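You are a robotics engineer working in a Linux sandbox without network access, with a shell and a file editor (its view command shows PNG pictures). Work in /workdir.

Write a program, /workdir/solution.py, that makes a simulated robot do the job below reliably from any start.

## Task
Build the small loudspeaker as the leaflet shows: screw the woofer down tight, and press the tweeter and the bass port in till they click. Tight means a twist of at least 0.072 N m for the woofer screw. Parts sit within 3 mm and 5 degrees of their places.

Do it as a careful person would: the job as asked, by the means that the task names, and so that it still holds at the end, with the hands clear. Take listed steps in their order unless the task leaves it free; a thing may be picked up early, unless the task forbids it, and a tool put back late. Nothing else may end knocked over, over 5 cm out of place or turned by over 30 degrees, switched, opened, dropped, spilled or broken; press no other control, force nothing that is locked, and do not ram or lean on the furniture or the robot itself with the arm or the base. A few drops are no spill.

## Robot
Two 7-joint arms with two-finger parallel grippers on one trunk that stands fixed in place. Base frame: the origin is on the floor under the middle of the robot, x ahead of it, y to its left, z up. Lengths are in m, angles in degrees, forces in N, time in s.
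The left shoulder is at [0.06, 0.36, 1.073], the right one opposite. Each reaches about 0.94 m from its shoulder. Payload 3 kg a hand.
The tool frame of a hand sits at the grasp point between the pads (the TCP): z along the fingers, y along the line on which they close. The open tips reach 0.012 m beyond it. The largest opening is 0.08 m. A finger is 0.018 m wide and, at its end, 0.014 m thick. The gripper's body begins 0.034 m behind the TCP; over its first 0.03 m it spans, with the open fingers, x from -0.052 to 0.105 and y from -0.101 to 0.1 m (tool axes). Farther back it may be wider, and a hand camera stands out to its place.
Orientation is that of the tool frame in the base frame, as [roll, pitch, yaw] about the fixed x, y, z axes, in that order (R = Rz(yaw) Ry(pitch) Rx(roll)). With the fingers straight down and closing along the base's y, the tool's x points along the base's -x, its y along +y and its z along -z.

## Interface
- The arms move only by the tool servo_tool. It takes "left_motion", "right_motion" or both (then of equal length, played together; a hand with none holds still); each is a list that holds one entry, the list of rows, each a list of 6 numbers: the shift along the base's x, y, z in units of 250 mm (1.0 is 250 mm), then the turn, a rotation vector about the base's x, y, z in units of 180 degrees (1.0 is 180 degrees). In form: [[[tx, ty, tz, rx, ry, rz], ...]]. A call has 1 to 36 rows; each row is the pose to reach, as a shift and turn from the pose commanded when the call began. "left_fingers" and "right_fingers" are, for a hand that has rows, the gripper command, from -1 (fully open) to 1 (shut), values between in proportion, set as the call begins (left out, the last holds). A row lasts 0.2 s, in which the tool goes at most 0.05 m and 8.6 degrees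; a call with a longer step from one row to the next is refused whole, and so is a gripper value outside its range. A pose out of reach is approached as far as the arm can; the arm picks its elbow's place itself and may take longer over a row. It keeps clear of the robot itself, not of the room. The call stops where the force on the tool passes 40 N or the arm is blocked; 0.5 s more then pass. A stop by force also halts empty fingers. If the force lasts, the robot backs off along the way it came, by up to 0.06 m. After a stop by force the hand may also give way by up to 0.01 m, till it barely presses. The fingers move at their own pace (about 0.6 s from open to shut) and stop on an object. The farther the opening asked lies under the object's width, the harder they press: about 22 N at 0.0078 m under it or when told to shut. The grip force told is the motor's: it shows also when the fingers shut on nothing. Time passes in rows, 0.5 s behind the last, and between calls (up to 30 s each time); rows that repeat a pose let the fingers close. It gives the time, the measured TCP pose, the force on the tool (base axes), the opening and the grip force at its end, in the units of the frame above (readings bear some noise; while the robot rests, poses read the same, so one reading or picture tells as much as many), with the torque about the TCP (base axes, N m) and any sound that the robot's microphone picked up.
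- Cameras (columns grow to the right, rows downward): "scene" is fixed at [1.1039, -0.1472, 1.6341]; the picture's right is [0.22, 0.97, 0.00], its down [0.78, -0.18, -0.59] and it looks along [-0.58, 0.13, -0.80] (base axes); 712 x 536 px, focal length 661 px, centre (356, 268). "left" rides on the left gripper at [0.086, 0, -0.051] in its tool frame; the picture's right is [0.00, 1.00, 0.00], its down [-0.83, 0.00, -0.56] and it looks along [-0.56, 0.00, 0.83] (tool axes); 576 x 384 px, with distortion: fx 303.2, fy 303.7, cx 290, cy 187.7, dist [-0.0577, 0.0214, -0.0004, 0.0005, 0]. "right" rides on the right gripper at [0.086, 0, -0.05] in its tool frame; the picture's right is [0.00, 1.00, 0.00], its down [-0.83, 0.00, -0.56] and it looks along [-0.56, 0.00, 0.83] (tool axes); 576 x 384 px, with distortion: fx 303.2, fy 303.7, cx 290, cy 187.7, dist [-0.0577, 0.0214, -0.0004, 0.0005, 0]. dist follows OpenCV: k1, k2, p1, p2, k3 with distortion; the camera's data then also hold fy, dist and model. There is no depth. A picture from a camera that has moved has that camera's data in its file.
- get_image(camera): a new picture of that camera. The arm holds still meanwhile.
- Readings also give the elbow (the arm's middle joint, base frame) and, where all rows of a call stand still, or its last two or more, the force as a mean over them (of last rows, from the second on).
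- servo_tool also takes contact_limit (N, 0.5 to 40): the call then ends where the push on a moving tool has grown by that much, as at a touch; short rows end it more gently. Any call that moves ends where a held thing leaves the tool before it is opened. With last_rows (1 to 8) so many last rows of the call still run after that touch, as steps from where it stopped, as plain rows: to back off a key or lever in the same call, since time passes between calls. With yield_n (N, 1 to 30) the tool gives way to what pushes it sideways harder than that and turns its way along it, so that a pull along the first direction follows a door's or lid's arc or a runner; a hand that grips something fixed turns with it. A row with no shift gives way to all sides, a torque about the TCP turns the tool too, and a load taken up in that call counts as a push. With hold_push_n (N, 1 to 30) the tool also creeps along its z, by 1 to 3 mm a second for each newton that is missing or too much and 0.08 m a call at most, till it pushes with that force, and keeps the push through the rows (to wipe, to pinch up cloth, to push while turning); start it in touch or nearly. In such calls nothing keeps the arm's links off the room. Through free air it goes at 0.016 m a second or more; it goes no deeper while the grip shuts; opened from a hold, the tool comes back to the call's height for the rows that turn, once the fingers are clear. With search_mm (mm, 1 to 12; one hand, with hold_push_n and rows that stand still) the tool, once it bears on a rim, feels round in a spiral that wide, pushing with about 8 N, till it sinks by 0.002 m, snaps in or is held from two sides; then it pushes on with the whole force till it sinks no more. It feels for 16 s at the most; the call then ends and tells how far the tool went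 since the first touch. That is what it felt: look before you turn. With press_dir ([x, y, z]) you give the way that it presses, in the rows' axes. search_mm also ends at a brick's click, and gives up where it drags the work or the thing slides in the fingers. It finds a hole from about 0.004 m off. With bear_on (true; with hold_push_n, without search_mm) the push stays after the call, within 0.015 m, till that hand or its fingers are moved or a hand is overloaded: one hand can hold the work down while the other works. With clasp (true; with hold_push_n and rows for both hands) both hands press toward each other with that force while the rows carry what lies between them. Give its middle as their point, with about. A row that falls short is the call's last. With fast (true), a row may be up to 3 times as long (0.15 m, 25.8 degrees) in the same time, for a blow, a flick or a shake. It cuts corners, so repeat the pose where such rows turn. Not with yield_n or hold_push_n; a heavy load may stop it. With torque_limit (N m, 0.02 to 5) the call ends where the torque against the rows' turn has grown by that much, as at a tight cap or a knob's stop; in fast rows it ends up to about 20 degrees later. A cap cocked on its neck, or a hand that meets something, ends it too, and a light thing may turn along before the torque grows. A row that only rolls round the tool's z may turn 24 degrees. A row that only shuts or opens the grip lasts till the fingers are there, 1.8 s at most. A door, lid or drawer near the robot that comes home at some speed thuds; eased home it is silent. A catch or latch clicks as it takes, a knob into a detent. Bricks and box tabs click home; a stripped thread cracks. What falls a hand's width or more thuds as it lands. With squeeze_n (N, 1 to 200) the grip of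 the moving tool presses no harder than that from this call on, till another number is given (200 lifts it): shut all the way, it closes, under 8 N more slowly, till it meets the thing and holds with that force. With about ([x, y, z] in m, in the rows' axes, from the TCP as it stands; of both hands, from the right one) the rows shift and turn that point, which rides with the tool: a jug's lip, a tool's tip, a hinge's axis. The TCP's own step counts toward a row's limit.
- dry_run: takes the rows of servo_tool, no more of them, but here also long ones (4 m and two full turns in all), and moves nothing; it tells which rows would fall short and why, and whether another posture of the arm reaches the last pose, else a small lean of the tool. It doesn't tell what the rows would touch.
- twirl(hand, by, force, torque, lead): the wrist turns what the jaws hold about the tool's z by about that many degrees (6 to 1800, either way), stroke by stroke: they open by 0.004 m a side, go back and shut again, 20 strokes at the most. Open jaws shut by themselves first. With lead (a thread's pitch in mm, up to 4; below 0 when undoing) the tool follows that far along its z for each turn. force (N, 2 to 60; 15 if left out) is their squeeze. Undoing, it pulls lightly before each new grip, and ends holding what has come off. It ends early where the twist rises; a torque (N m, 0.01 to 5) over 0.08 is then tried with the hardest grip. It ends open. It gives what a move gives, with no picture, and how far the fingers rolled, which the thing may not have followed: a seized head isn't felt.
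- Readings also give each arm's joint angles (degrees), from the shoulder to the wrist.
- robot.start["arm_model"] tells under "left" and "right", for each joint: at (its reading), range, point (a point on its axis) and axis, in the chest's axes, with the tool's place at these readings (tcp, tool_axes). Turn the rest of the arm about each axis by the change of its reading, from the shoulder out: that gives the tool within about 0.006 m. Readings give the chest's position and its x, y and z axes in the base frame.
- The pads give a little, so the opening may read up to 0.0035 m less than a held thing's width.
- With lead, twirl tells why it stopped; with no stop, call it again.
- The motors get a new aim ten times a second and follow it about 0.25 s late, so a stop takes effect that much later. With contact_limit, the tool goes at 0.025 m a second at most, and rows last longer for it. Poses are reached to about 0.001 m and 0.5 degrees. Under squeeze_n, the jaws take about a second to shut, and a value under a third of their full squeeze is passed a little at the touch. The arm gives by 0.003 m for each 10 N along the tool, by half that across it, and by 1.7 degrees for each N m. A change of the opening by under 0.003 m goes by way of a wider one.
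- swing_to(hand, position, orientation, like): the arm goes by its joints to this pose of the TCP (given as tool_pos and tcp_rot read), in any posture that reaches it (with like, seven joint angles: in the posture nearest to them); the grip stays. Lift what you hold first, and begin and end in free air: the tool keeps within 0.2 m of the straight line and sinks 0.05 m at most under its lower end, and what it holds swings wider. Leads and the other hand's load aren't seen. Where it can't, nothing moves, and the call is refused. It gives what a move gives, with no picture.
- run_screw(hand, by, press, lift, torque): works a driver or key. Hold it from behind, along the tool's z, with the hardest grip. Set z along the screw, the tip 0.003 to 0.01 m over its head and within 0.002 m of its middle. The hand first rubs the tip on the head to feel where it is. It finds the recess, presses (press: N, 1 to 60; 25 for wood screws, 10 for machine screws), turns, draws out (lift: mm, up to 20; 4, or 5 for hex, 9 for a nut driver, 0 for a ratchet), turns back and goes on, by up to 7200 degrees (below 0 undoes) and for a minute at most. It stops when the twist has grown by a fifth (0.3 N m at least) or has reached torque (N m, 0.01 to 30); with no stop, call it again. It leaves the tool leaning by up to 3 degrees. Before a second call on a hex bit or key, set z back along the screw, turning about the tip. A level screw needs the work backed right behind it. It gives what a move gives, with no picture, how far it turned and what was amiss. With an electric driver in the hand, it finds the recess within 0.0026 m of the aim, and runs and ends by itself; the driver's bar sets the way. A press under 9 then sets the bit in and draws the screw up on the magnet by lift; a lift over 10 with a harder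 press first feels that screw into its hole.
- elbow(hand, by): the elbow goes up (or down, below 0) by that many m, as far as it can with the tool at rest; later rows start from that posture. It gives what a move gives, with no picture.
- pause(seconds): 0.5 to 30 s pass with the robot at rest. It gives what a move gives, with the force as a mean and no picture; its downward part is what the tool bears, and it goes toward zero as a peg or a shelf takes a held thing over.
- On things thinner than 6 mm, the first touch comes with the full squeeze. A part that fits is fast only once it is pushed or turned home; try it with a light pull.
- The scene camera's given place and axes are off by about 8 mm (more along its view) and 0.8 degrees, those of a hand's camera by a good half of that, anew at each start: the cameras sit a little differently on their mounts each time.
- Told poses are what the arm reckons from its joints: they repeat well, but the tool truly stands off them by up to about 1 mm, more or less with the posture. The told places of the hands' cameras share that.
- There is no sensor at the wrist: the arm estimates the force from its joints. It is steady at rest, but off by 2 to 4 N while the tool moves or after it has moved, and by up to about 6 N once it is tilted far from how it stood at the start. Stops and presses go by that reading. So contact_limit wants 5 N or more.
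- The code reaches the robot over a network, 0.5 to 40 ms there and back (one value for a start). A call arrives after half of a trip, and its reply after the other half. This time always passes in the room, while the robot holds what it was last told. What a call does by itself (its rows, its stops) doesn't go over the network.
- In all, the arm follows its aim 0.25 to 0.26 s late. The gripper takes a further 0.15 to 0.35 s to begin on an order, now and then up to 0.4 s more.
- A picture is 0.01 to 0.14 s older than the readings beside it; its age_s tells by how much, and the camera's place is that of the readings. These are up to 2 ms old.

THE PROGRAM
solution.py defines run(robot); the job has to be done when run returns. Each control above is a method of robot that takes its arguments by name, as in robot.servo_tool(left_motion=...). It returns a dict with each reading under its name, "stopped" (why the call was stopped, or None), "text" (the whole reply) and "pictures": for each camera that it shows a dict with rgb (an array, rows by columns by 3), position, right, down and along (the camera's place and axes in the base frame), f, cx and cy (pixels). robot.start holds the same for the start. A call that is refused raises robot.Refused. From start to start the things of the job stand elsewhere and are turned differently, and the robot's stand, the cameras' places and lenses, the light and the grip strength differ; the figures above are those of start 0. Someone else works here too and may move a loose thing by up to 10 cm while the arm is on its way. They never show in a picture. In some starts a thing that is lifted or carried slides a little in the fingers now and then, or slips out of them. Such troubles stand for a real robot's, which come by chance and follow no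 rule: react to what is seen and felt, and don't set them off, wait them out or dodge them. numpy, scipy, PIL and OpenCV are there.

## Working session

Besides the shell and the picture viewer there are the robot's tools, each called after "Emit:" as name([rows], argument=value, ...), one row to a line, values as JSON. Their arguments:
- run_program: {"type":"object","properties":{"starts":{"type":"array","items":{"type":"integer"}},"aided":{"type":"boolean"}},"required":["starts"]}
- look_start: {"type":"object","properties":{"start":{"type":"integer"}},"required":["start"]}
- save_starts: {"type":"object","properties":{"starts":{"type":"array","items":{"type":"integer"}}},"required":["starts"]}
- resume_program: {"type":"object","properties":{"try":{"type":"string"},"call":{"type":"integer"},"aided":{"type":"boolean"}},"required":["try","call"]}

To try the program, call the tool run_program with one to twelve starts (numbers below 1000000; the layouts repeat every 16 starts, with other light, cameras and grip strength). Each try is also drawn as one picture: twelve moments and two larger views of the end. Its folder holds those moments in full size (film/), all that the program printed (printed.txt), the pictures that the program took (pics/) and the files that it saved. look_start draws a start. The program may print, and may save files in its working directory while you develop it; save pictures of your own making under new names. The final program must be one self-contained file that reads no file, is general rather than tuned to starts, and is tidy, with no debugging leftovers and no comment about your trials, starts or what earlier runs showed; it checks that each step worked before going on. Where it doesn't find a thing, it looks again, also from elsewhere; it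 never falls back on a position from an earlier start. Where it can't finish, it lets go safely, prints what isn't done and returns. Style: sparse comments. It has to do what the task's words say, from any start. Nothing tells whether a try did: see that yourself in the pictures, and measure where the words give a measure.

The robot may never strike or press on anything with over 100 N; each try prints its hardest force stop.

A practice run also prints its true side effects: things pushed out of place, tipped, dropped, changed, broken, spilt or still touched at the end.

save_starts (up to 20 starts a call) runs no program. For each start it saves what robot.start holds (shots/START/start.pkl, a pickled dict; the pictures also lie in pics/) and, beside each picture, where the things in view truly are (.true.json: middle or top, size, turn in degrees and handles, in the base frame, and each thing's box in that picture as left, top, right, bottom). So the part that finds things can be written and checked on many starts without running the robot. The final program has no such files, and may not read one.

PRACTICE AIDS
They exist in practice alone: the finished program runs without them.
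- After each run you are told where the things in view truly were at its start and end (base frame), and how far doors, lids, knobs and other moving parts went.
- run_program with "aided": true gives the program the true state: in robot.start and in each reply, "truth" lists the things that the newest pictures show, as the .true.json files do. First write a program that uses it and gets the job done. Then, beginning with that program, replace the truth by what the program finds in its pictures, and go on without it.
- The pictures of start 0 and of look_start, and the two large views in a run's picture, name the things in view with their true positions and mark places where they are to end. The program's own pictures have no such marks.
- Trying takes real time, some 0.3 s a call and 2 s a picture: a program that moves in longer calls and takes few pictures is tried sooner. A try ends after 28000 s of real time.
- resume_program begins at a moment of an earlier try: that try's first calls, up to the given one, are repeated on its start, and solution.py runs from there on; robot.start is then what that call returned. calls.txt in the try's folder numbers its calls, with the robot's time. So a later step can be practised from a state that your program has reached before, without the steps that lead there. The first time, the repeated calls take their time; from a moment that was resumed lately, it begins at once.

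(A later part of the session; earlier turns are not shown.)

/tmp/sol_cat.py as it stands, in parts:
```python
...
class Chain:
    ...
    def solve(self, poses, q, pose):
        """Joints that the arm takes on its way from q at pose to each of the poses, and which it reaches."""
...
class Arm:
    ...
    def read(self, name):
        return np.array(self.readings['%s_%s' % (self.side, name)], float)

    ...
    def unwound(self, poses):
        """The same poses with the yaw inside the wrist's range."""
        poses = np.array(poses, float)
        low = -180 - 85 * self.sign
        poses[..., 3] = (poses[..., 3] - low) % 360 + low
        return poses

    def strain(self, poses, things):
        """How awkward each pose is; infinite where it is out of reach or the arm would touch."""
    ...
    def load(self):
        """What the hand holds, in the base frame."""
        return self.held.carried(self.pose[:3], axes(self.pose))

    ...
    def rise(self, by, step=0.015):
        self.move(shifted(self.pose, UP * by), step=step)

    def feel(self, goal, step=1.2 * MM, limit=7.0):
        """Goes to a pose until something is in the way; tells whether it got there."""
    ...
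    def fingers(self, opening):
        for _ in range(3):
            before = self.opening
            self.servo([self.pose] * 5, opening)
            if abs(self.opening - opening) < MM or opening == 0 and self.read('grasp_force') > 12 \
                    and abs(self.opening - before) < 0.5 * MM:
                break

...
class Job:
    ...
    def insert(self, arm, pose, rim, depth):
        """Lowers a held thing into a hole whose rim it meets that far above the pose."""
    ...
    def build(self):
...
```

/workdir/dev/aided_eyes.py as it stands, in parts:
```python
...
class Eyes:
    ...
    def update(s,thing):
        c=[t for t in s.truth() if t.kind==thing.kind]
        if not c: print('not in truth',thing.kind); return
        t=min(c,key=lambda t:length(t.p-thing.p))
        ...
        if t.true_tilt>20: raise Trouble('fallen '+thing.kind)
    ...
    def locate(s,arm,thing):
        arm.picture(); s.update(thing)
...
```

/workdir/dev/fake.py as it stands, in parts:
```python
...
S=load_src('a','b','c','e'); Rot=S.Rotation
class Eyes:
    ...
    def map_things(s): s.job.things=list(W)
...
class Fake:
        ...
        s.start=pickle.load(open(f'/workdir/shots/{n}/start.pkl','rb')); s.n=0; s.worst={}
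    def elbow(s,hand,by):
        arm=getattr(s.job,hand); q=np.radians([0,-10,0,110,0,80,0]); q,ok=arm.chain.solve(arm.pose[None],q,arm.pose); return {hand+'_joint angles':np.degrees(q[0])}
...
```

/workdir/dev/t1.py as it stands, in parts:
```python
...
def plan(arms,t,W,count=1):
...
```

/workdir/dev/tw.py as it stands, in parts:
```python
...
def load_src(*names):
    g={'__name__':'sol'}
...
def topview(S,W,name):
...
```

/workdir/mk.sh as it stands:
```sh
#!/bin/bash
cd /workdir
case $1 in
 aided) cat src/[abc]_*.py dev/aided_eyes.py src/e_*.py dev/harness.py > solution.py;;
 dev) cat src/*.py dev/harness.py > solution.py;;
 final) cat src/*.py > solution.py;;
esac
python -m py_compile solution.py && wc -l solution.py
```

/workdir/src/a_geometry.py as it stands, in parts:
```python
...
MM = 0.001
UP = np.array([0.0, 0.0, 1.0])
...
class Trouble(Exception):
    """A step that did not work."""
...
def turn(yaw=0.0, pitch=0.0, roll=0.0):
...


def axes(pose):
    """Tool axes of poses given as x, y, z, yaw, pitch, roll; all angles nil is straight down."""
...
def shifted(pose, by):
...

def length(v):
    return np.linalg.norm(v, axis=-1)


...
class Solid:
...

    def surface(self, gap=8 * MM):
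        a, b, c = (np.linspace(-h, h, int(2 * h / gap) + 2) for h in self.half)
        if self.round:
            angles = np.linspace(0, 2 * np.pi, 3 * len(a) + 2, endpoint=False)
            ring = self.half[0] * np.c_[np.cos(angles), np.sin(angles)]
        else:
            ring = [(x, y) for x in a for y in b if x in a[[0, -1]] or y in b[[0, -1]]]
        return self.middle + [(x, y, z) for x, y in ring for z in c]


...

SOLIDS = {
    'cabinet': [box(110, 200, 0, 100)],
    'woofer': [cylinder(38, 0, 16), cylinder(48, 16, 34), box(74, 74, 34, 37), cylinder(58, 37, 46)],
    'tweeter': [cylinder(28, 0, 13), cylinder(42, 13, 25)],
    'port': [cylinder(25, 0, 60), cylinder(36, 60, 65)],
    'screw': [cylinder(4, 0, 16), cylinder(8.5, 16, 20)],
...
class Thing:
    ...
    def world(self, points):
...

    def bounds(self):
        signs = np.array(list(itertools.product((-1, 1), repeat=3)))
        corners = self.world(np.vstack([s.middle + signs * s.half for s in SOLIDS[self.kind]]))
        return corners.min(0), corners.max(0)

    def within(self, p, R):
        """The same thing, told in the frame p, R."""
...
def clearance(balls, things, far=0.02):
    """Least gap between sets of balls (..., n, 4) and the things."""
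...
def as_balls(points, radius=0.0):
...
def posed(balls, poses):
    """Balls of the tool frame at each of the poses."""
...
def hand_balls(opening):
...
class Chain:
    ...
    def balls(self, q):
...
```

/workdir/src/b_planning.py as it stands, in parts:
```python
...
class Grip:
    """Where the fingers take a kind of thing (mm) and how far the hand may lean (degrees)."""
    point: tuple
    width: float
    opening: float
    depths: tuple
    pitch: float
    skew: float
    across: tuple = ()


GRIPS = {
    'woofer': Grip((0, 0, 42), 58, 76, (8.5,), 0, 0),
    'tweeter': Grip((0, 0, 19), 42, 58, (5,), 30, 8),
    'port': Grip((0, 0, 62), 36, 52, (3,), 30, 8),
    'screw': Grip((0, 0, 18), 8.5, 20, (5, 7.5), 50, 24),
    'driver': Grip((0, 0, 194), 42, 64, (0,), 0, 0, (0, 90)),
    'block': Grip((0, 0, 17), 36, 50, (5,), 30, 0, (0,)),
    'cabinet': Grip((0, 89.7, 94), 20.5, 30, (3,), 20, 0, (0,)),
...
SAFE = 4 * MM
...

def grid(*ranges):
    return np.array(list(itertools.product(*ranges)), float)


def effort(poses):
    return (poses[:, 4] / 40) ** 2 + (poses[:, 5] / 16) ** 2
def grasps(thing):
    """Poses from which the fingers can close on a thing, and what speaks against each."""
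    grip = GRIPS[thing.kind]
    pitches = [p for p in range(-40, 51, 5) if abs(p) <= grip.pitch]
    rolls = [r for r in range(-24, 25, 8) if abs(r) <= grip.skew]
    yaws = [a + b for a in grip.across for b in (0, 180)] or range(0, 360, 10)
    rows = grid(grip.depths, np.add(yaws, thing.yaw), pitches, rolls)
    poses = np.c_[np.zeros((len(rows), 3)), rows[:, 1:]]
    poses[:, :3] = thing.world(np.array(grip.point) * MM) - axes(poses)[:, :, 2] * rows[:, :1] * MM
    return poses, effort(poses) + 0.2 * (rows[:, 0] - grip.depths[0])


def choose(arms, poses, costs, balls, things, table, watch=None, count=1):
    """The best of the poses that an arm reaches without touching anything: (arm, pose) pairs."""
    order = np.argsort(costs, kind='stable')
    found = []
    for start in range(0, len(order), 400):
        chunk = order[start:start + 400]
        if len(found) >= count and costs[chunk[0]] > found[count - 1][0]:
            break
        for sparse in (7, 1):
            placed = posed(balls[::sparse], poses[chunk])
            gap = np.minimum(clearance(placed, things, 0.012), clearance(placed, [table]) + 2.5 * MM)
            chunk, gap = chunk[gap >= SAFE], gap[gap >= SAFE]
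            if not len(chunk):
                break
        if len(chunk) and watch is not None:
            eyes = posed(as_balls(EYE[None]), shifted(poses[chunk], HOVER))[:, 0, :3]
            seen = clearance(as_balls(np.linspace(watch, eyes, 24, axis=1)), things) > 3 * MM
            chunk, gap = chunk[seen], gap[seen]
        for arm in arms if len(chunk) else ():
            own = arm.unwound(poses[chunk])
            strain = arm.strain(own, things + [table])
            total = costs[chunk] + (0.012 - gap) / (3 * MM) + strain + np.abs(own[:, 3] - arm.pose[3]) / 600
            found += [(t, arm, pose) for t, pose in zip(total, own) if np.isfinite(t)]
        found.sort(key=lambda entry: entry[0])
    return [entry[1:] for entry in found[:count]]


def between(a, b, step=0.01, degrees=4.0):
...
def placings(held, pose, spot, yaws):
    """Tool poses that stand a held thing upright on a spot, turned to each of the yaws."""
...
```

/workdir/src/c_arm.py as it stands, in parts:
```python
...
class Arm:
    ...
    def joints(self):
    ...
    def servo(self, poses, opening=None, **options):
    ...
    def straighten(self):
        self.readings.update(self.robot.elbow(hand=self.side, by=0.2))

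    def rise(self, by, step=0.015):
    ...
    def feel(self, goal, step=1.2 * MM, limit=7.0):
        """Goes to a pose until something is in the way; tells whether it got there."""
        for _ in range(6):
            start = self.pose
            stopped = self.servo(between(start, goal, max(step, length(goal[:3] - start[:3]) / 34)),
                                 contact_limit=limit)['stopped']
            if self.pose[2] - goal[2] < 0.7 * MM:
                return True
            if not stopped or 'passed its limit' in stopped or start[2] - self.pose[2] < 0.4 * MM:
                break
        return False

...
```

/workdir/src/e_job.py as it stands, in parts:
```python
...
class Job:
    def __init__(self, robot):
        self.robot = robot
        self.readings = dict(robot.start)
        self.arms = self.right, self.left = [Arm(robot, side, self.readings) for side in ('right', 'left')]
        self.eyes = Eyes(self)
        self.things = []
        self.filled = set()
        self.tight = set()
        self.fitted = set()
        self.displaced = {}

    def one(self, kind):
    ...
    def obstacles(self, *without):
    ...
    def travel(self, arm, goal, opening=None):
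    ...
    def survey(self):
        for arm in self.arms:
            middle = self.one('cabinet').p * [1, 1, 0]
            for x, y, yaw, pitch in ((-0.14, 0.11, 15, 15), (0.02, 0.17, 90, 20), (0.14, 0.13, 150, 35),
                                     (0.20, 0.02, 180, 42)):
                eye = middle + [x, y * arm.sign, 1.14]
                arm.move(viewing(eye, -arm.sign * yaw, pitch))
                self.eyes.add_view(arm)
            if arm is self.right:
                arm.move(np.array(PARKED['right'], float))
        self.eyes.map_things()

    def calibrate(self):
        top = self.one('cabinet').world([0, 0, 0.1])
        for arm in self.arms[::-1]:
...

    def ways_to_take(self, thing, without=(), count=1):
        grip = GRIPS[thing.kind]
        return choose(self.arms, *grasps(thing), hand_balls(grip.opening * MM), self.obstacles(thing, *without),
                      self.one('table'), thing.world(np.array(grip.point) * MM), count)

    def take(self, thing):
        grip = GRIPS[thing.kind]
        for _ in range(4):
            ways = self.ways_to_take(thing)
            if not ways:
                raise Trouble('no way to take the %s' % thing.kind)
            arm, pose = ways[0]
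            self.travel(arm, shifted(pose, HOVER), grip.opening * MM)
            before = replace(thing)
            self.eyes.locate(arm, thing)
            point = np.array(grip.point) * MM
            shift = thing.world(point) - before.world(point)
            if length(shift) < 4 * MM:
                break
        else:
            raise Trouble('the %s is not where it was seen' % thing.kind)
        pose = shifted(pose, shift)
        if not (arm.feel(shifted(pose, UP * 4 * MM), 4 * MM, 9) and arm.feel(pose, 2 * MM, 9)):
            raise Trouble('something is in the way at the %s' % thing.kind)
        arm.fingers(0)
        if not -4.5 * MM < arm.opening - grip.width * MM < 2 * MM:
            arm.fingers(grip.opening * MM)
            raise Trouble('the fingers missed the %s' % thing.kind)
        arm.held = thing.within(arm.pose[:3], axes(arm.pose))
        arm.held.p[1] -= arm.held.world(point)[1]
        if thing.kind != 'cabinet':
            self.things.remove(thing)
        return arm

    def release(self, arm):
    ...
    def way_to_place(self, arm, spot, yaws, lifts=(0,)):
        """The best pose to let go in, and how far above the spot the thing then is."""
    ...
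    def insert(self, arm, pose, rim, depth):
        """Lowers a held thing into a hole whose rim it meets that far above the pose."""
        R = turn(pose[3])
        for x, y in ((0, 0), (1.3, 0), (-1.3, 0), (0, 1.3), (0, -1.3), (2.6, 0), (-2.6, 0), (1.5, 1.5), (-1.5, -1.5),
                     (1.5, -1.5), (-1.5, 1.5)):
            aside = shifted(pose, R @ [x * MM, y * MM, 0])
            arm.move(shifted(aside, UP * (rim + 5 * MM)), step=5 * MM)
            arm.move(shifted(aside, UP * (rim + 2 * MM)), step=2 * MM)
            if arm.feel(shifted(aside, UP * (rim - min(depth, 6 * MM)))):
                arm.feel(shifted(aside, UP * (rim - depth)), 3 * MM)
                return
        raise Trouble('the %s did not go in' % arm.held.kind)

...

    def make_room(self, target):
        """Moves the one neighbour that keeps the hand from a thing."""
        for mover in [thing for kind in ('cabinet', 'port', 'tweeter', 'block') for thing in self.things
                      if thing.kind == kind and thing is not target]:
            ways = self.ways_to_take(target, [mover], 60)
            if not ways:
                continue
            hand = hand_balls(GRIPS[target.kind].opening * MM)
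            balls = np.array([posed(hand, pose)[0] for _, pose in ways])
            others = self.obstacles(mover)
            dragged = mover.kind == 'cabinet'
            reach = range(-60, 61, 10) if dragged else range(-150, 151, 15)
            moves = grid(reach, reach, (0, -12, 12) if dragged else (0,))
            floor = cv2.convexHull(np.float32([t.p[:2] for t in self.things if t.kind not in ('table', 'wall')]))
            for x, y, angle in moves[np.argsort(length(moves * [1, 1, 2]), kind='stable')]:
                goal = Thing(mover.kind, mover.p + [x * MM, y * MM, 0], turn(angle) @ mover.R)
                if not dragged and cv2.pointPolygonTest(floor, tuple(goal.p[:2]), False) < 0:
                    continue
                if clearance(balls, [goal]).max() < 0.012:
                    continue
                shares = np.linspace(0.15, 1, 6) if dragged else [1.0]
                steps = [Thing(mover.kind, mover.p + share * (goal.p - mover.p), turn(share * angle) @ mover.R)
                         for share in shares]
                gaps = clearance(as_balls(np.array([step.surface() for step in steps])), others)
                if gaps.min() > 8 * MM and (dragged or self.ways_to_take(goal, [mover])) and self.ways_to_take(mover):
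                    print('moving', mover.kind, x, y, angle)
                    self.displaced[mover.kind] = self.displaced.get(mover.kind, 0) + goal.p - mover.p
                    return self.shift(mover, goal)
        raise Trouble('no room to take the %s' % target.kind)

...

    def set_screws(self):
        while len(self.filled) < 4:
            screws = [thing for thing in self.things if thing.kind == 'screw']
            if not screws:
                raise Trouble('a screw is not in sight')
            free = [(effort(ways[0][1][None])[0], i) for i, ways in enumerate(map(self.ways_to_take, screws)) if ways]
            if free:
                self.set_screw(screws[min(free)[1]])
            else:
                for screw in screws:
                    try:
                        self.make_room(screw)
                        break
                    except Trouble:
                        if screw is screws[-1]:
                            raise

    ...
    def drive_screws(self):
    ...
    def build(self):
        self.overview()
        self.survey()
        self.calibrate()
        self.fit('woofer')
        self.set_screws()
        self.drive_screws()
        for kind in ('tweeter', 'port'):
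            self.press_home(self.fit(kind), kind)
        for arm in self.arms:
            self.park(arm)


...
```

```bash
cd /workdir && python - <<'E'
p='src/e_job.py'; s=open(p).read()
a=s.index("    def make_room"); b=s.index("    def set_screws")
s=s[:a]+'''    def free_spot(self, thing, things, keep_free):
        """The nearest place on the table for a thing, out of the way of some balls."""
        reach = range(-450, 451, 15)
        moves = grid(reach, reach, (0, -90, 90) if thing.kind == 'block' else (0,))
        tried = 0
        for x, y, angle in moves[np.argsort(length(moves), kind='stable')]:
            goal = Thing(thing.kind, thing.p + [x * MM, y * MM, 0], turn(angle) @ thing.R)
            if cv2.pointPolygonTest(self.floor, tuple(goal.p[:2]), True) < 0.015:
                continue
            outline = goal.outline()
            if min(cv2.pointPolygonTest(self.floor, tuple(p), True) for p in outline[::4, :2]) < -0.01 \\
                    or clearance(outline, things) < 0.015 or clearance(keep_free, [goal]) < 0.015:
                continue
            tried += 1
            if self.ways_to_take(goal, things):
                return goal
            if tried > 40:
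                break
        return None

    def room_plans(self, target):
        """Ways to get at a thing, best first: where the cabinet goes, what else must go and what must stay free."""
        cabinet = self.one('cabinet')
        loose = [thing for thing in self.things if thing.kind in ('port', 'tweeter', 'block')
                 and thing is not target and self.ways_to_take(thing)]
        fixed = self.obstacles(cabinet, target, *loose)
        poses, costs = grasps(target)
        hands = posed(hand_balls(GRIPS[target.kind].opening * MM)[::4], poses)
        usable = np.flatnonzero((clearance(hands, fixed) > SAFE + 3 * MM) & (clearance(hands, [self.one('table')]) > MM))
        usable = usable[::len(usable) // 400 + 1]
        if not len(usable):
            return []
        hands, costs = hands[usable], costs[usable]
        in_way = np.array([clearance(hands, [thing]) < SAFE + 3 * MM for thing in loose], bool).reshape(-1, len(hands))
        plans = []
        reach = range(-90, 91, 15)
        for move in grid(reach, reach, (0, -12, 12, -24, 24)) if 'tweeter' not in self.fitted else np.zeros((1, 3)):
            steps = [Thing('cabinet', cabinet.p + [x * MM, y * MM, 0], turn(angle) @ cabinet.R)
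                     for x, y, angle in np.outer(np.linspace(0.2, 1, 6), move)]
            swept = np.vstack([step.outline() for step in steps])
            hit, cost = in_way, costs
            if move.any():
                if clearance(swept, fixed + [target]) < 0.01 or min(
                        cv2.pointPolygonTest(self.floor, tuple(p), True) for p in steps[-1].outline()[::4, :2]) < -0.02:
                    continue
                hit = in_way | np.array([clearance(swept, [thing]) < 0.012 for thing in loose], bool)[:, None]
                cost = costs + 2 + length(move * [1, 1, 3]) / 40
            cost = cost + np.array([3 if thing.kind == 'block' else 1.5 for thing in loose]) @ hit
            cost[clearance(hands, steps[-1:]) < SAFE + 6 * MM] = np.inf
            for i in np.argsort(cost)[:1 if move.any() else 30:3]:
                if np.isfinite(cost[i]):
                    plans.append((cost[i], steps[-1] if move.any() else cabinet,
                                  [thing for thing, gone in zip(loose, hit[:, i]) if gone], np.vstack([hands[i], swept])))
        return sorted(plans, key=lambda plan: plan[0])

    def make_room(self, target):
        cabinet = self.one('cabinet')
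        for _, place, movers, keep_free in self.room_plans(target)[:40]:
            things, moves = self.obstacles(cabinet, *movers) + [place], []
            for thing in movers:
                moves.append((thing, self.free_spot(thing, things + [cabinet], keep_free)))
                if moves[-1][1] is None:
                    break
                things.append(moves[-1][1])
            else:
                if place is not cabinet:
                    moves.append((cabinet, place))
                if moves and self.ways_to_take(target, things) and (place is cabinet or self.way_to_drag(place)):
                    for thing, goal in moves:
                        print('moving', thing.kind, (goal.p - thing.p).round(3), round(goal.yaw - thing.yaw))
                        self.homes.setdefault(thing.kind, replace(thing))
                        self.shift(thing, goal)
                    return
        raise Trouble('no room to take the %s' % target.kind)

    def way_to_drag(self, goal):
        cabinet = self.one('cabinet')
        for arm, pose in self.ways_to_take(cabinet, count=20):
            end = arm.unwound(placings(cabinet.within(pose[:3], axes(pose)), pose, goal.p, [goal.yaw])[0])
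            way = between(pose, end)
            if abs(end[3] - pose[3]) < 90 and np.isfinite(arm.strain(way, self.obstacles(cabinet))).all() \\
                    and clearance(posed(hand_balls(0.03), way), self.obstacles(cabinet)).min() > 2 * SAFE:
                return arm, pose
        return None

    def shift(self, thing, goal):
        arm = self.take(thing, self.way_to_drag(goal) if thing.kind == 'cabinet' else None)
        pose = arm.unwound(placings(arm.held, arm.pose, goal.p, [goal.yaw])[0])
        if thing.kind == 'cabinet':
            arm.move(pose, step=4 * MM)
            thing.p, thing.R = goal.p, goal.R
            arm.held = None
            arm.fingers(GRIPS['cabinet'].opening * MM)
            arm.rise(0.04, 0.01)
        else:
            turns = (0, 180) if thing.kind == 'block' else range(0, 360, 15)
            pose, _ = self.way_to_place(arm, goal.p, np.add(turns, goal.yaw))
            self.travel(arm, shifted(pose, UP * 0.015))
            arm.feel(pose, 2 * MM)
            thing = self.release(arm)
            self.things.append(thing)
        self.eyes.locate(arm, thing)

    def put_back(self):
        for kind in ('cabinet', 'block'):
            if kind in self.homes:
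                thing, home = self.one(kind), self.homes[kind]
                if length(thing.p - home.p) > 0.03 or abs((thing.yaw - home.yaw + 90) % 180 - 90) > 15:
                    print('back', kind)
                    self.shift(thing, home)

'''+s[b:]
s=s.replace("        self.displaced = {}\n","        self.homes = {}\n        self.floor = None\n")
s=s.replace('''    def ways_to_take(self, thing, without=(), count=1):
        grip = GRIPS[thing.kind]
        return choose(self.arms, *grasps(thing), hand_balls(grip.opening * MM), self.obstacles(thing, *without),
''','''    def ways_to_take(self, thing, things=None, count=1):
        grip = GRIPS[thing.kind]
        things = self.obstacles(thing) if things is None else [other for other in things if other is not thing]
        return choose(self.arms, *grasps(thing), hand_balls(grip.opening * MM), things,
''')
s=s.replace("    def take(self, thing):","    def take(self, thing, way=None):").replace("            ways = self.ways_to_take(thing)\n","            ways, way = [way] if way else self.ways_to_take(thing), None\n")
s=s.replace("        self.eyes.map_things()\n","""        self.eyes.map_things()
        self.floor = cv2.convexHull(np.vstack([thing.outline()[:, :2] for thing in self.things
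                                               if thing.kind not in ('table', 'wall')]).astype(np.float32))
""")
s=s.replace("        self.drive_screws()\n        for kind","        self.put_back()\n        self.drive_screws()\n        for kind")
open(p,'w').write(s)
p='src/a_geometry.py'; s=open(p).read()
s=s.replace('''    def bounds(self):''','''    def outline(self):
        """Points round its footprint, a little above the table, as balls."""
        points = self.world(np.vstack([solid.rim() for solid in SOLIDS[self.kind]]))
        return as_balls(points * [1, 1, 0] + UP * (self.p[2] + 0.012))

    def bounds(self):''')
s=s.replace('''    def surface(self, gap=8 * MM):
        a, b, c = (np.linspace(-h, h, int(2 * h / gap) + 2) for h in self.half)
        if self.round:
            angles = np.linspace(0, 2 * np.pi, 3 * len(a) + 2, endpoint=False)
            ring = self.half[0] * np.c_[np.cos(angles), np.sin(angles)]
        else:
            ring = [(x, y) for x in a for y in b if x in a[[0, -1]] or y in b[[0, -1]]]
        return self.middle + [(x, y, z) for x, y in ring for z in c]
''','''    def rim(self):
        a, b = (np.linspace(-h, h, int(h / 0.004) + 2) for h in self.half[:2])
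        if self.round:
            angles = np.linspace(0, 2 * np.pi, 3 * len(a) + 2, endpoint=False)
            ring = self.half[0] * np.c_[np.cos(angles), np.sin(angles)]
        else:
            ring = np.vstack([grid(a, b[[0, -1]]), grid(a[[0, -1]], b)])
        return self.middle + np.c_[ring, np.zeros(len(ring))]

    def surface(self):
        heights = np.linspace(-1, 1, int(self.half[2] / 0.004) + 2) * self.half[2]
        return np.vstack([self.rim() + UP * z for z in heights])
''')
s=s.replace('''def length(v):''','''def grid(*ranges):
    return np.array(list(itertools.product(*ranges)), float)


def length(v):''')
s=s.replace("signs = np.array(list(itertools.product((-1, 1), repeat=3)))\n        corners = self.world(np.vstack([s.middle + signs * s.half","corners = self.world(np.vstack([s.middle + CORNERS * s.half")
s=s.replace("SOLIDS = {","CORNERS = grid(*[(-1, 1)] * 3)\nSOLIDS = {")
open(p,'w').write(s)
p='src/b_planning.py'; s=open(p).read()
s=s.replace('''def grid(*ranges):
    return np.array(list(itertools.product(*ranges)), float)


''','')
open(p,'w').write(s)
E
timeout 560 python dev/fake.py 0 2 5 8 9 10 14 15 2>&1 | sed -E 's/([lr]:[a-z]+ \[[^]]*\]) \1/\1/g' | cut -c1-600
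```

```text
== 0 r:woofer [-36, 0, 0] r:screw [86, -5, -8] r:screw [-76, 35, 0] r:screw [180, 45, 0] moving cabinet [-0.045  0.     0.   ] 0
l:cabinet [0, 0, 0] r:screw [161, 0, 0] back cabinet
l:cabinet [0, 0, 0] l:driver [26, 0, 0] r:tweeter [78, -5, 0] r:port [28, -5, 0] calls 168 time 10 {}

== 2 r:woofer [-35, 0, 0] r:screw [-9, -15, 0] r:screw [125, 35, 0] r:screw [-81, 40, 0] moving cabinet [-0.015 -0.015  0.   ] 12
l:cabinet [0, 0, 0] r:screw [216, 5, -16] l:driver [-7, 0, 0] l:tweeter [-37, 10, 0] r:port [16, -5, -8] calls 160 time 10 {}

== 5 r:woofer [-44, 0, 0] l:screw [88, 25, -8] l:screw [-163, -15, 16] moving port [-0.03  0.06  0.  ] 0
l:port [-25, 5, 0] l:screw [-198, 35, -8] moving cabinet [-0.06 -0.03  0.  ] 0
l:cabinet [1, 0, 0] r:screw [88, -5, 0] back cabinet
l:cabinet [1, 0, 0] l:driver [-16, 0, 0] r:tweeter [8, -5, 0] l:port [-5, 10, 0] calls 184 time 12 {}

== 8 r:woofer [-24, 0, 0] r:screw [-85, 10, 0] r:screw [-92, 15, 0] r:screw [-37, -15, -8] moving cabinet [-0.015 -0.015  0.   ] 12
r:cabinet [-3, 0, 0] r:screw [189, -5, -8] l:driver [8, 0, 0] l:tweeter [-37, 5, 0] r:port [17, -5, -8] calls 154 time 9 {}

== 9 r:woofer [-42, 0, 0] r:screw [114, 35, 0] r:screw [175, 40, 0] r:screw [-3, -30, 16] moving cabinet [-0.075  0.     0.   ] 0
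l:cabinet [3, 0, 0] r:screw [87, -10, 0] back cabinet
l:cabinet [3, 0, 0] l:driver [13, 0, 0] l:tweeter [-58, 0, 0] r:port [3, 5, 0] calls 167 time 10 {}

== 10 r:woofer [-35, 0, 0] r:screw [13, -10, -8] moving port [-0.015  0.09   0.   ] 0
r:port [30, 0, 0] l:screw [-10, -15, 8] moving cabinet [-0.015 -0.015  0.   ] 0
l:cabinet [4, -5, 0] r:screw [204, -15, 0] TROUBLE no room to take the screw ['set_screws', 'make_room']
calls 97 time 9 {}

== 14 r:woofer [-17, 0, 0] l:screw [-52, 15, 0] r:screw [-83, 20, 0] l:screw [-162, 35, 0] TROUBLE no room to take the screw ['set_screws', 'make_room']
calls 82 time 16 {}

== 15 r:woofer [-27, 0, 0] r:screw [81, 0, 0] l:screw [-64, -5, -8] r:screw [107, 30, -8] r:screw [-11, -20, 16] l:driver [-6, 0, 0] l:tweeter [-49, 10, 0] r:port [2, 5, 0] calls 149 time 9 {}
```

```bash
cd /workdir && cat > /tmp/r1.py <<'E'
import sys; sys.path.insert(0,'/workdir/dev')
src=open('/workdir/dev/fake.py').read().split("for n in map")[0]
exec(src); import cv2
ims=[]
for n in (10,14):
    W=world(S,n)
    for t in W:
        if t.kind=='wall': t.p[1]=max(t.p[1],0.51)
    r=Fake(n); j=r.job=S.Job(r)
    try: r.job.build()
    except S.Trouble as e: print(e)
    t=j.one('screw'); print(t.p, 'block ways',len(j.ways_to_take(j.one('block'))))
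    for k in ('block','driver','cabinet','stand','rack','hand driver'): print(k,[(a.side,p.round(3).tolist()) for a,p in j.ways_to_take(t,j.obstacles(j.one(k)))])
    pl=j.room_plans(t); print(len(pl),[(round(p[0],1),[m.kind for m in p[2]]) for p in pl[:10]])
    if pl and pl[0][2]: print(j.free_spot(pl[0][2][0],j.obstacles(*pl[0][2]),pl[0][3]))
    ims.append(topview(S,j.things,str(n)))
cv2.imwrite('/tmp/o.png',np.hstack(ims))
E
python /tmp/r1.py
```

```text
r:woofer [-35, 0, 0] r:woofer [-35, 0, 0] r:screw [13, -10, -8] r:screw [13, -10, -8] moving port [-0.015  0.09   0.   ] 0
r:port [30, 0, 0] r:port [30, 0, 0] l:screw [-10, -15, 8] l:screw [-10, -15, 8] moving cabinet [-0.015 -0.015  0.   ] 0
l:cabinet [4, -5, 0] l:cabinet [4, -5, 0] r:screw [204, -15, 0] r:screw [204, -15, 0] no room to take the screw
[0.711 0.105 0.73 ] block ways 0
block [('right', [0.711, 0.104, 0.753, 85.0, -10.0, 0.0])]
driver []
cabinet []
stand []
rack []
hand driver []
0 []
r:woofer [-17, 0, 0] r:woofer [-17, 0, 0] l:screw [-52, 15, 0] l:screw [-52, 15, 0] r:screw [-83, 20, 0] r:screw [-83, 20, 0] l:screw [-162, 35, 0] l:screw [-162, 35, 0] no room to take the screw
[0.823 0.057 0.73 ] block ways 0
block [('right', [0.82, 0.054, 0.754, -4.0, -20.0, 24.0])]
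driver [('left', [0.822, 0.056, 0.753, -4.0, -15.0, 8.0])]
cabinet []
stand []
rack [('right', [0.821, 0.053, 0.754, -94.0, 35.0, 16.0])]
hand driver []
297 [(np.float64(0.3), []), (np.float64(0.5), []), (np.float64(0.9), []), (np.float64(1.1), []), (np.float64(1.6), []), (np.float64(1.8), []), (np.float64(2.7), []), (np.float64(2.7), []), (np.float64(2.7), []), (np.float64(2.7), [])]
```

```bash
cd /workdir && python - <<'E'
p='src/b_planning.py'; s=open(p).read()
s=s.replace("    across: tuple = ()\n","    across: tuple = ()\n    along: tuple = (0,)\n")
s=s.replace("'block': Grip((0, 0, 17), 36, 50, (5,), 30, 0, (0,)),","'block': Grip((0, 0, 17), 36, 48, (6,), 30, 8, (0,), (0, -30, 30, -55, 55)),")
s=s.replace("""    rows = grid(grip.depths, np.add(yaws, thing.yaw), pitches, rolls)
    poses = np.c_[np.zeros((len(rows), 3)), rows[:, 1:]]
    poses[:, :3] = thing.world(np.array(grip.point) * MM) - axes(poses)[:, :, 2] * rows[:, :1] * MM
    return poses, effort(poses) + 0.2 * (rows[:, 0] - grip.depths[0])
""","""    along, depth, *angles = grid(grip.along, grip.depths, np.add(yaws, thing.yaw), pitches, rolls).T
    poses = np.c_[thing.world((grip.point + np.outer(along, [1, 0, 0])) * MM), np.transpose(angles)]
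    poses = shifted(poses, -axes(poses)[:, :, 2] * depth[:, None] * MM)
    return poses, effort(poses) + 0.2 * (depth - grip.depths[0]) + np.abs(along) / 40
""")
open(p,'w').write(s)
p='src/e_job.py'; s=open(p).read()
s=s.replace("            hit, cost = in_way, costs\n","            hit, cost = in_way, np.where(in_way.any(0), costs, np.inf)\n")
open(p,'w').write(s)
E
timeout 560 python dev/fake.py 10 14 2>&1 | sed -E 's/([lr]:[a-z]+ \[[^]]*\]) \1/\1/g' | cut -c1-600
```

```text
== 10 r:woofer [-35, 0, 0] r:screw [13, -10, -8] moving port [-0.015  0.09   0.   ] 0
r:port [30, 0, 0] l:screw [-10, -15, 8] moving cabinet [-0.015 -0.015  0.   ] 0
l:cabinet [4, -5, 0] r:screw [204, -15, 0] TROUBLE no room to take the screw ['set_screws', 'make_room']
calls 97 time 9 {}

== 14 r:woofer [-17, 0, 0] l:screw [-52, 15, 0] r:screw [-83, 20, 0] l:screw [-162, 35, 0] TROUBLE no room to take the screw ['set_screws', 'make_room']
calls 82 time 19 {}
```

```bash
cd /workdir && cat >> /tmp/r1.py <<'E'
    b=j.one('block')
E
sed -i 's/^    ims.append.*/    b=j.one("block"); P,c=S.grasps(b); H=S.posed(S.hand_balls(.048),P); G={o.kind:S.clearance(H,[o]) for o in j.obstacles(b)}; m=np.min(list(G.values()),0); i=m.argmax(); print("best",P[i].round(3),{k:round(v[i],4) for k,v in G.items() if v[i]<.015})\n    if pl and pl[0][2]: print(pl[0][1].p)/' /tmp/r1.py; python /tmp/r1.py | cut -c1-400
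```

```text
  File "/tmp/r1.py", line 19
    b=j.one('block')
IndentationError: unexpected indent
```

```bash
cd /workdir && sed -i '$d' /tmp/r1.py; python /tmp/r1.py | cut -c1-400
```

```text
r:woofer [-35, 0, 0] r:woofer [-35, 0, 0] r:screw [13, -10, -8] r:screw [13, -10, -8] moving port [-0.015  0.09   0.   ] 0
r:port [30, 0, 0] r:port [30, 0, 0] l:screw [-10, -15, 8] l:screw [-10, -15, 8] moving cabinet [-0.015 -0.015  0.   ] 0
l:cabinet [4, -5, 0] l:cabinet [4, -5, 0] r:screw [204, -15, 0] r:screw [204, -15, 0] no room to take the screw
[0.711 0.105 0.73 ] block ways 0
block [('right', [0.711, 0.104, 0.753, 85.0, -10.0, 0.0])]
driver []
cabinet []
stand []
rack []
hand driver []
0 []
best [ 0.772  0.072  0.753  0.    15.     8.   ] {'stand': np.float64(0.0091)}
r:woofer [-17, 0, 0] r:woofer [-17, 0, 0] l:screw [-52, 15, 0] l:screw [-52, 15, 0] r:screw [-83, 20, 0] r:screw [-83, 20, 0] l:screw [-162, 35, 0] l:screw [-162, 35, 0] no room to take the screw
[0.823 0.057 0.73 ] block ways 0
block [('right', [0.82, 0.054, 0.754, -4.0, -20.0, 24.0])]
driver [('left', [0.822, 0.056, 0.753, -4.0, -15.0, 8.0])]
cabinet []
stand []
rack [('right', [0.821, 0.053, 0.754, -94.0, 35.0, 16.0])]
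hand driver []
290 [(np.float64(2.7), []), (np.float64(2.7), []), (np.float64(2.7), []), (np.float64(2.7), []), (np.float64(2.8), []), (np.float64(2.8), []), (np.float64(2.8), []), (np.float64(2.8), []), (np.float64(3.1), []), (np.float64(3.1), [])]
best [ 0.772 -0.027  0.753  0.    15.     0.   ] {'stand': np.float64(0.0024), 'hand driver': np.float64(0.0023)}Traceback (most recent call last):
  File "/tmp/r1.py", line 18, in <module>
    cv2.imwrite('/tmp/o.png',np.hstack(ims))
                             ~~~~~~~~~^^^^^
    return _nx.concatenate(arrs, 1, dtype=dtype, casting=casting)
           ~~~~~~~~~~~~~~~^^^^^^^^^^^^^^^^^^^^^^^^^^^^^^^^^^^^^^^
ValueError: need at least one array to concatenate
```

```bash
cd /workdir && cat > /tmp/r3.py <<'E'
import sys; sys.path.insert(0,'/workdir/dev')
from tw import *
S=load_src('a','b','c','e'); MM=.001
class R: start=pickle.load(open('shots/0/start.pkl','rb'))
rd=dict(R.start); arms=[S.Arm(R,s,rd) for s in('right','left')]
for n in (0,2,5,8,9,10,14):
  W=world(S,n)
  for t in W:
    if t.kind=='wall': t.p[1]=max(t.p[1],0.51)
  for sc in [t for t in W if t.kind=='screw']:
    obs=[t for t in W if t.kind not in('screw','woofer','table')]; table=W[-1]
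    if S.choose(arms,*S.grasps(sc),S.hand_balls(.02),obs,table): continue
    g=S.grid((-3.5,0,3.5),(5,8),range(0,360,5),range(-40,51,5),range(-28,29,4))
    P=np.c_[np.tile(sc.p+[0,0,.018],(len(g),1)),g[:,2:]]; A=S.axes(P); P[:,:3]-=(A[:,:,2]*g[:,1:2]+A[:,:,0]*g[:,:1])*MM
    hb=S.hand_balls(.018); idx=np.arange(len(P))
    for sp in (40,9,1):
        c=np.concatenate([np.minimum(S.clearance(H:=S.posed(hb[::sp],P[idx[i:i+3000]]),obs),S.clearance(H,[table])+.003) for i in range(0,len(idx),3000)]); k=c>-.002; idx,c=idx[k],c[k]
        if not len(idx): break
    print('layout',n,sc.p[:2],len(idx))
    if not len(idx): continue
    o=np.argsort(-c)[:300]
    for a in arms:
        st=a.strain(a.unwound(P[idx[o]]),obs); k=np.flatnonzero(np.isfinite(st))
        if len(k): i=o[k[0]]; print('   ',a.side,round(c[i]*1000,1),g[idx[i]],{t.kind:round(v*1000,1) for t in obs if (v:=S.clearance(S.posed(hb,P[idx[i]]),[t])[0])<.008})
E
time python /tmp/r3.py
```

```text
layout 0 [0.629 0.003] 265
    right 5.0 [ -3.5   8.  355.   25.    0. ] {'cabinet': np.float64(5.3), 'driver': np.float64(6.0), 'block': np.float64(5.0)}
    left 5.0 [ -3.5   8.  355.   25.    0. ] {'cabinet': np.float64(5.3), 'driver': np.float64(6.0), 'block': np.float64(5.0)}
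layout 2 [0.64  0.066] 2
layout 5 [0.469 0.103] 87
    right 1.4 [  3.5   8.  340.  -15.   28. ] {'cabinet': np.float64(1.8), 'port': np.float64(1.4)}
    left 1.4 [  3.5   8.  340.  -15.   28. ] {'cabinet': np.float64(1.8), 'port': np.float64(1.4)}
layout 5 [0.664 0.109] 1
layout 8 [0.642 0.065] 28
    right 0.9 [-3.5  8.  15.  20.   8. ] {'cabinet': np.float64(0.9), 'driver': np.float64(2.3), 'stand': np.float64(1.7)}
layout 9 [0.659 0.009] 0
layout 10 [0.711 0.105] 2675
    right 8.0 [ 3.5  8.  90.  -5.   0. ] {'block': np.float64(8.0)}
layout 14 [0.823 0.057] 1386
    right 7.5 [  3.5   8.    0.  -20.   28. ] {}
real	0m9.918s
user	0m10.396s
sys	0m0.191s
```

```bash
cd /workdir && python - <<'E'
p='src/b_planning.py'; s=open(p).read()
s=s.replace("'screw': Grip((0, 0, 18), 8.5, 20, (5, 7.5), 50, 24),","'screw': Grip((0, 0, 18), 8.5, 19, (5.5, 8), 50, 24, (), (0, -3.5, 3.5)),")
a=s.index("    along, depth, *angles"); b=s.index("def choose")
s=s[:a]+'''    along, depth, yaw, pitch, roll = grid(grip.along, grip.depths, np.add(yaws, thing.yaw), pitches, rolls).T
    aside = np.c_[np.cos(np.radians(yaw)), np.sin(np.radians(yaw)), 0 * yaw] * along[:, None]
    poses = np.c_[thing.world(np.array(grip.point) * MM) + aside * MM, yaw, pitch, roll]
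    poses = shifted(poses, -axes(poses)[:, :, 2] * depth[:, None] * MM)
    return poses, effort(poses) + 0.2 * (depth - grip.depths[0]) + np.abs(along) / max(*grip.along, 1)


'''+s[b:]
open(p,'w').write(s)
E
timeout 570 python dev/fake.py 2>&1 | sed -E 's/([lr]:[a-z]+ \[[^]]*\]) \1/\1/g' | cut -c1-600
```

```text
== 0 r:woofer [-36, 0, 0] r:screw [86, -5, -8] r:screw [-76, 35, 0] r:screw [180, 45, 0] moving cabinet [-0.045  0.     0.   ] 0
l:cabinet [0, 0, 0] r:screw [161, 0, 0] back cabinet
l:cabinet [0, 0, 0] l:driver [26, 0, 0] r:tweeter [78, -5, 0] r:port [28, -5, 0] calls 168 time 13 {}

== 1 r:woofer [-5, 0, 0] r:screw [93, 10, 0] r:screw [93, -10, 0] r:screw [214, 5, 16] r:screw [-18, -20, 16] l:driver [-9, 0, 0] l:tweeter [-56, 5, 0] r:port [3, 5, 0] calls 148 time 12 {}

== 2 r:woofer [-35, 0, 0] r:screw [-9, -15, 0] r:screw [125, 35, 0] r:screw [-81, 40, 0] moving cabinet [-0.045 -0.015  0.   ] 24
l:cabinet [0, 0, 0] r:screw [76, -10, 8] back cabinet
l:cabinet [24, 0, 0] l:driver [-7, 0, 0] l:tweeter [-37, 10, 0] r:port [16, -5, -8] calls 171 time 14 {}

== 3 l:woofer [-71, 0, 0] r:screw [45, -15, 0] r:screw [-2, 15, 0] r:screw [3, 0, -8] r:screw [190, -10, -8] l:driver [-17, 0, 0] l:tweeter [-9, 10, 0] r:port [3, 0, 0] calls 149 time 11 {}

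== 4 r:woofer [-14, 0, 0] r:screw [-3, -10, 0] r:screw [67, 15, 0] r:screw [109, 30, 0] r:screw [-87, 40, 0] l:driver [23, 0, 0] r:tweeter [15, 10, 0] l:port [-32, 5, 0] calls 147 time 12 {}

== 5 r:woofer [-44, 0, 0] l:screw [88, 25, -8] l:screw [-163, -15, 16] moving port [-0.045  0.06   0.   ] 0
l:port [-25, 5, 0] l:screw [-188, 35, 0] moving cabinet [-0.06 -0.03  0.  ] 0
l:cabinet [1, 0, 0] r:screw [88, -5, 0] back cabinet
l:cabinet [1, 0, 0] l:driver [-16, 0, 0] r:tweeter [-2, -5, 0] l:port [-5, 10, 0] calls 181 time 20 {}

== 6 r:woofer [-28, 0, 0] l:screw [-61, 5, 0] r:screw [-67, 0, 0] l:screw [-144, 35, 0] r:screw [111, -30, 0] l:driver [0, 0, 0] l:tweeter [-29, 15, 0] r:port [4, 0, 0] calls 150 time 11 {}

== 7 r:woofer [-19, 0, 0] r:screw [-71, 25, 0] r:screw [-87, 40, 0] l:screw [-137, -20, 16] l:screw [-11, -20, 24] l:driver [-84, 0, 0] r:tweeter [10, -5, 0] l:port [-11, 5, 0] calls 149 time 16 {}

== 8 r:woofer [-24, 0, 0] r:screw [-85, 10, 0] r:screw [-92, 15, 0] r:screw [-37, -20, -8] moving cabinet [-0.03  0.    0.  ] 24
r:cabinet [-3, 0, 0] l:screw [-171, 5, 0] back cabinet
l:cabinet [-159, 5, 0] l:driver [-172, 0, 0] l:tweeter [-187, -5, 0] r:port [27, 0, -8] calls 163 time 12 {}

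== 9 r:woofer [-42, 0, 0] r:screw [-3, -25, 8] r:screw [104, 35, 0] r:screw [175, 40, 0] moving cabinet [-0.09   0.015  0.   ] 0
l:cabinet [3, 0, 0] r:screw [87, -10, -8] back cabinet
l:cabinet [3, 0, 0] l:driver [13, 0, 0] l:tweeter [-58, 0, 0] r:port [3, 5, 0] calls 169 time 16 {}

== 10 r:woofer [-35, 0, 0] l:screw [3, -5, 0] r:screw [85, -10, 0] moving port [-0.015  0.12   0.   ] 0
r:port [50, 0, 0] r:screw [30, -25, 0] moving cabinet [-0.03  0.    0.  ] 0
l:cabinet [4, 0, 0] r:screw [204, -15, 0] back cabinet
l:cabinet [4, 0, 0] l:driver [8, 0, 0] l:tweeter [-53, 5, 0] l:port [-50, 10, 0] calls 177 time 17 {}

== 11 r:woofer [-30, 0, 0] r:screw [-93, 5, 0] r:screw [-89, 5, -8] r:screw [1, -20, 8] r:screw [106, -10, 0] l:driver [28, 0, 0] l:tweeter [-30, 10, 0] r:port [3, 5, 0] calls 147 time 12 {}

== 12 r:woofer [-16, 0, 0] r:screw [-16, -10, 0] r:screw [52, -20, 0] r:screw [200, 5, 16] l:screw [54, 35, -16] l:driver [77, 0, 0] r:tweeter [3, -5, 0] l:port [-42, 0, 0] calls 151 time 12 {}

== 13 r:woofer [-40, 0, 0] r:screw [-15, 5, 0] l:screw [-75, -25, 0] l:screw [-57, -30, -8] l:screw [-126, 40, -8] l:driver [-201, 0, 0] l:tweeter [-128, -5, 0] r:port [4, 0, 0] calls 150 time 14 {}

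== 14 r:woofer [-17, 0, 0] l:screw [-52, 10, 0] r:screw [-83, 20, 0] l:screw [-162, 35, 0] r:screw [-4, -20, 16] l:driver [-4, 0, 0] l:tweeter [-5, 10, 0] l:port [-73, 0, 0] calls 151 time 14 {}

== 15 r:woofer [-27, 0, 0] r:screw [81, 0, 0] l:screw [-64, -5, -8] r:screw [107, 30, -8] r:screw [-11, -20, 16] l:driver [-6, 0, 0] l:tweeter [-49, 10, 0] r:port [2, 5, 0] calls 149 time 15 {}
```

```bash
cd /workdir && ./mk.sh aided
```

```text
923 solution.py
```

Emit:
run_program(starts=[0], aided=true)

```text
start 0: the program ran to its end; ended at 67 s after 47 calls; force stops 0; side effects: none; picture: runs/028_start0/film.png
truly, at the start (base frame, m): loudspeaker cabinet middle [0.555, -0.012, 0.78], turned 0.0 degrees; woofer middle [0.404, -0.02, 0.753], turned 114.0 degrees; woofer screw middle [0.566, -0.139, 0.74], turned 154.0 degrees; woofer screw middle [0.489, 0.136, 0.74], turned -74.0 degrees; woofer screw middle [0.629, 0.003, 0.74], turned 1.0 degrees; woofer screw middle [0.482, -0.067, 0.74], turned -170.0 degrees; tweeter middle [0.394, 0.14, 0.742], turned 108.0 degrees; bass port middle [0.421, 0.076, 0.762], turned 168.0 degrees; loudspeaker leaflet middle [0.674, 0.306, 0.863], turned 15.0 degrees; electric cross screwdriver middle [0.764, 0.071, 0.889], turned 26.0 degrees; way bar (green end pushed in: it drives in; red: o middle [0.767, 0.066, 0.838], slid to 0.005 (shut -0.005, open 0.005); electric cross screwdriver shaft middle [0.764, 0.071, 0.785], turned to -0.0 degrees (shut 0.0, open 360.0); yellow screwdriver block middle [0.764, 0.071, 0.765], turned 26.0 degrees; cross screwdriver middle [0.756, -0.103, 0.745], turned 2.0 degrees; woofer screw block middle [0.715, -0.027, 0.742], turned 0.0 degrees
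truly, at the end (base frame, m): loudspeaker cabinet middle [0.555, -0.012, 0.78], turned 0.0 degrees; woofer middle [0.404, -0.02, 0.753], turned 114.0 degrees; woofer screw middle [0.566, -0.139, 0.74], turned 154.0 degrees; woofer screw middle [0.489, 0.136, 0.74], turned -74.0 degrees; woofer screw middle [0.629, 0.003, 0.74], turned 1.0 degrees; woofer screw middle [0.482, -0.067, 0.74], turned -170.0 degrees; tweeter middle [0.394, 0.14, 0.742], turned 108.0 degrees; bass port middle [0.421, 0.076, 0.762], turned 168.0 degrees; woofer screw block middle [0.715, -0.027, 0.742], turned 0.0 degrees; cross screwdriver middle [0.756, -0.103, 0.745], turned 2.0 degrees; electric cross screwdriver shaft middle [0.764, 0.071, 0.785], turned to -0.0 degrees (shut 0.0, open 360.0); yellow screwdriver block middle [0.764, 0.071, 0.765], turned 26.0 degrees; way bar (green end pushed in: it drives in; red: o middle [0.767, 0.066, 0.838], slid to 0.005 (shut -0.005, open 0.005); electric cross screwdriver middle [0.764, 0.071, 0.889], turned 26.0 degrees; loudspeaker leaflet middle [0.674, 0.306, 0.863], turned 15.0 degrees
truly, parts that move: way bar (green end pushed in: it drives in; red: o slides from -5 (shut) to 5 (open) mm: 5 at the start, 5 to 5 on the way, 5 at the end; electric cross screwdriver shaft turns from 0 (shut) to 360 (open) degrees: -0 at the start, -0 to -0 on the way, -0 at the end
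['cabinet', 'woofer', 'screw', 'screw', 'screw', 'screw', 'tweeter', 'port', 'driver', 'block', 'hand driver', 'stand', 'wall', 'leaflet']
  call 33 straighten<park<travel<calibrate ['left hand out of reach, approached as far as the arm can: row 1']
TROUBLE something is in the way at the woofer call 46
  File "solution.py", line 920, in run
    try: job.build()
         ~~~~~~~~~^^
  File "solution.py", line 881, in build
    self.fit('woofer')
    ~~~~~~~~^^^^^^^^^^
  File "solution.py", line 670, in fit
    arm = self.take(self.one(kind))
  File "solution.py", line 618, in take
    raise Trouble('something is in the way at the %s' % thing.kind)
```

```bash
cd /workdir; tail -18 runs/028_start0/log.txt | cut -c1-260
```

```text
30 t42.1 l move<go<travel<calibrate [0.5481, -0.0173, 0.9213] [-179.5, 0.2, -140.0] w0.08 F[0.8, -1.2, 1.2] q[37, 22, 1, 112, -1, 45, 78] 
31 pic 13 left add_view<calibrate
32 t45.2 l move<go<park<travel<calibrate [0.5, 0.3097, 1.2904] [180.0, 0.1, 179.6] w0.08 F[0.9, -1.8, 0.8] q[22, -20, -13, 107, -4, 92, 10] 
33 t46.0 l straighten<park<travel<calibrate [0.5001, 0.3096, 1.2902] [179.9, 0.0, 179.8] w0.08 F[0.6, -2.1, 1.4] q[22, -20, -12, 107, -4, 93, 10] ['left hand out of reach, approached as far as the arm can: row 1']
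34 t51.7 r move<go<travel<calibrate [0.5217, -0.033, 0.9363] [-179.9, -23.4, -22.0] w0.08 F[-0.1, 1.8, 0.2] q[22, 11, 16, 129, -42, 35, -86] 
35 t52.6 r move<go<travel<calibrate [0.525, -0.007, 0.9173] [-180.0, -25.2, -10.1] w0.08 F[-0.7, 1.3, -0.9] q[23, 15, 15, 128, -50, 29, -90] 
36 pic 14 right add_view<calibrate
37 t56.0 r move<go<travel<calibrate [0.5561, -0.0291, 0.9195] [180.0, 5.2, -90.0] w0.08 F[0.0, 2.4, -0.7] q[16, 19, 18, 119, -2, 40, -56] 
38 pic 15 right add_view<calibrate
39 t59.7 r move<go<travel<calibrate [0.5846, -0.0119, 0.9165] [-179.9, -25.0, 179.9] w0.08 F[1.8, 1.0, 1.2] q[26, 37, 5, 86, 10, 79, 27] 
40 pic 16 right add_view<calibrate
41 t61.9 r move<go<travel<calibrate [0.5485, -0.0063, 0.9212] [179.9, 0.2, 140.0] w0.08 F[1.9, 0.3, -0.4] q[40, 20, -4, 115, 2, 45, 75] 
42 pic 17 right add_view<calibrate
43 t63.8 r move<go<travel<take<fit [0.4034, -0.02, 0.8103] [-179.9, 0.0, 143.9] w0.076 F[1.1, 0.7, 1.9] q[46, 19, -1, 140, 1, 21, 80] 
44 pic 18 right locate<take<fit
45 t65.7 r feel<take<fit [0.4037, -0.0201, 0.7842] [-179.9, 0.0, 143.9] w0.076 F[2.0, 1.1, 1.7] q[46, 23, -1, 139, 1, 18, 80] 
46 t66.7 r feel<take<fit [0.405, -0.0195, 0.7812] [179.8, -0.1, 144.3] w0.076 F[2.0, -0.7, 0.1] q[45, 24, 0, 139, 1, 17, 80] 
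47 pic 19 scene 
```

```bash
cd /workdir && python - <<'E'
p='src/c_arm.py'; s=open(p).read()
s=s.replace("""            if self.pose[2] - goal[2] < 0.7 * MM:
                return True
            if not stopped or 'passed its limit' in stopped or start[2] - self.pose[2] < 0.4 * MM:
""","""            if self.pose[2] - goal[2] < (0.5 if stopped else 1.8) * MM:
                return True
            if not stopped or 'passed its limit' in stopped or start[2] - self.pose[2] < 0.4 * MM:
""")
s=s.replace("""        self.readings.update(self.robot.elbow(hand=self.side, by=0.2))
""","""        \"\"\"Brings the elbow back over the shoulder.\"\"\"
        if abs(self.joints[2]) > np.radians(10):
            plain = self.chain.solve(self.pose[None], np.radians([0, -10, 0, 110, 0, 80, 0]), self.pose)[0][0]
            self.readings.update(self.robot.swing_to(
                hand=self.side, position=self.read('tool_pos').tolist(), orientation=self.read('tcp_rot').tolist(),
                like=np.degrees(plain).tolist()))

    def settle(self, pose):
        for _ in range(4):
            self.servo([pose] * 2)
            if length(self.pose[:2] - pose[:2]) < 0.35 * MM:
                break
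""")
open(p,'w').write(s)
p='src/e_job.py'; s=open(p).read()
s=s.replace("            arm.move(shifted(aside, UP * (rim + 2 * MM)), step=2 * MM)\n","            arm.settle(shifted(aside, UP * (rim + 2.5 * MM)))\n")
open(p,'w').write(s)
p='dev/fake.py'; s=open(p).read()
s=s.replace("def elbow(s,hand,by):","def swing_to(s,hand,**k):")
open(p,'w').write(s)
E
./mk.sh aided
```

```text
934 solution.py
```

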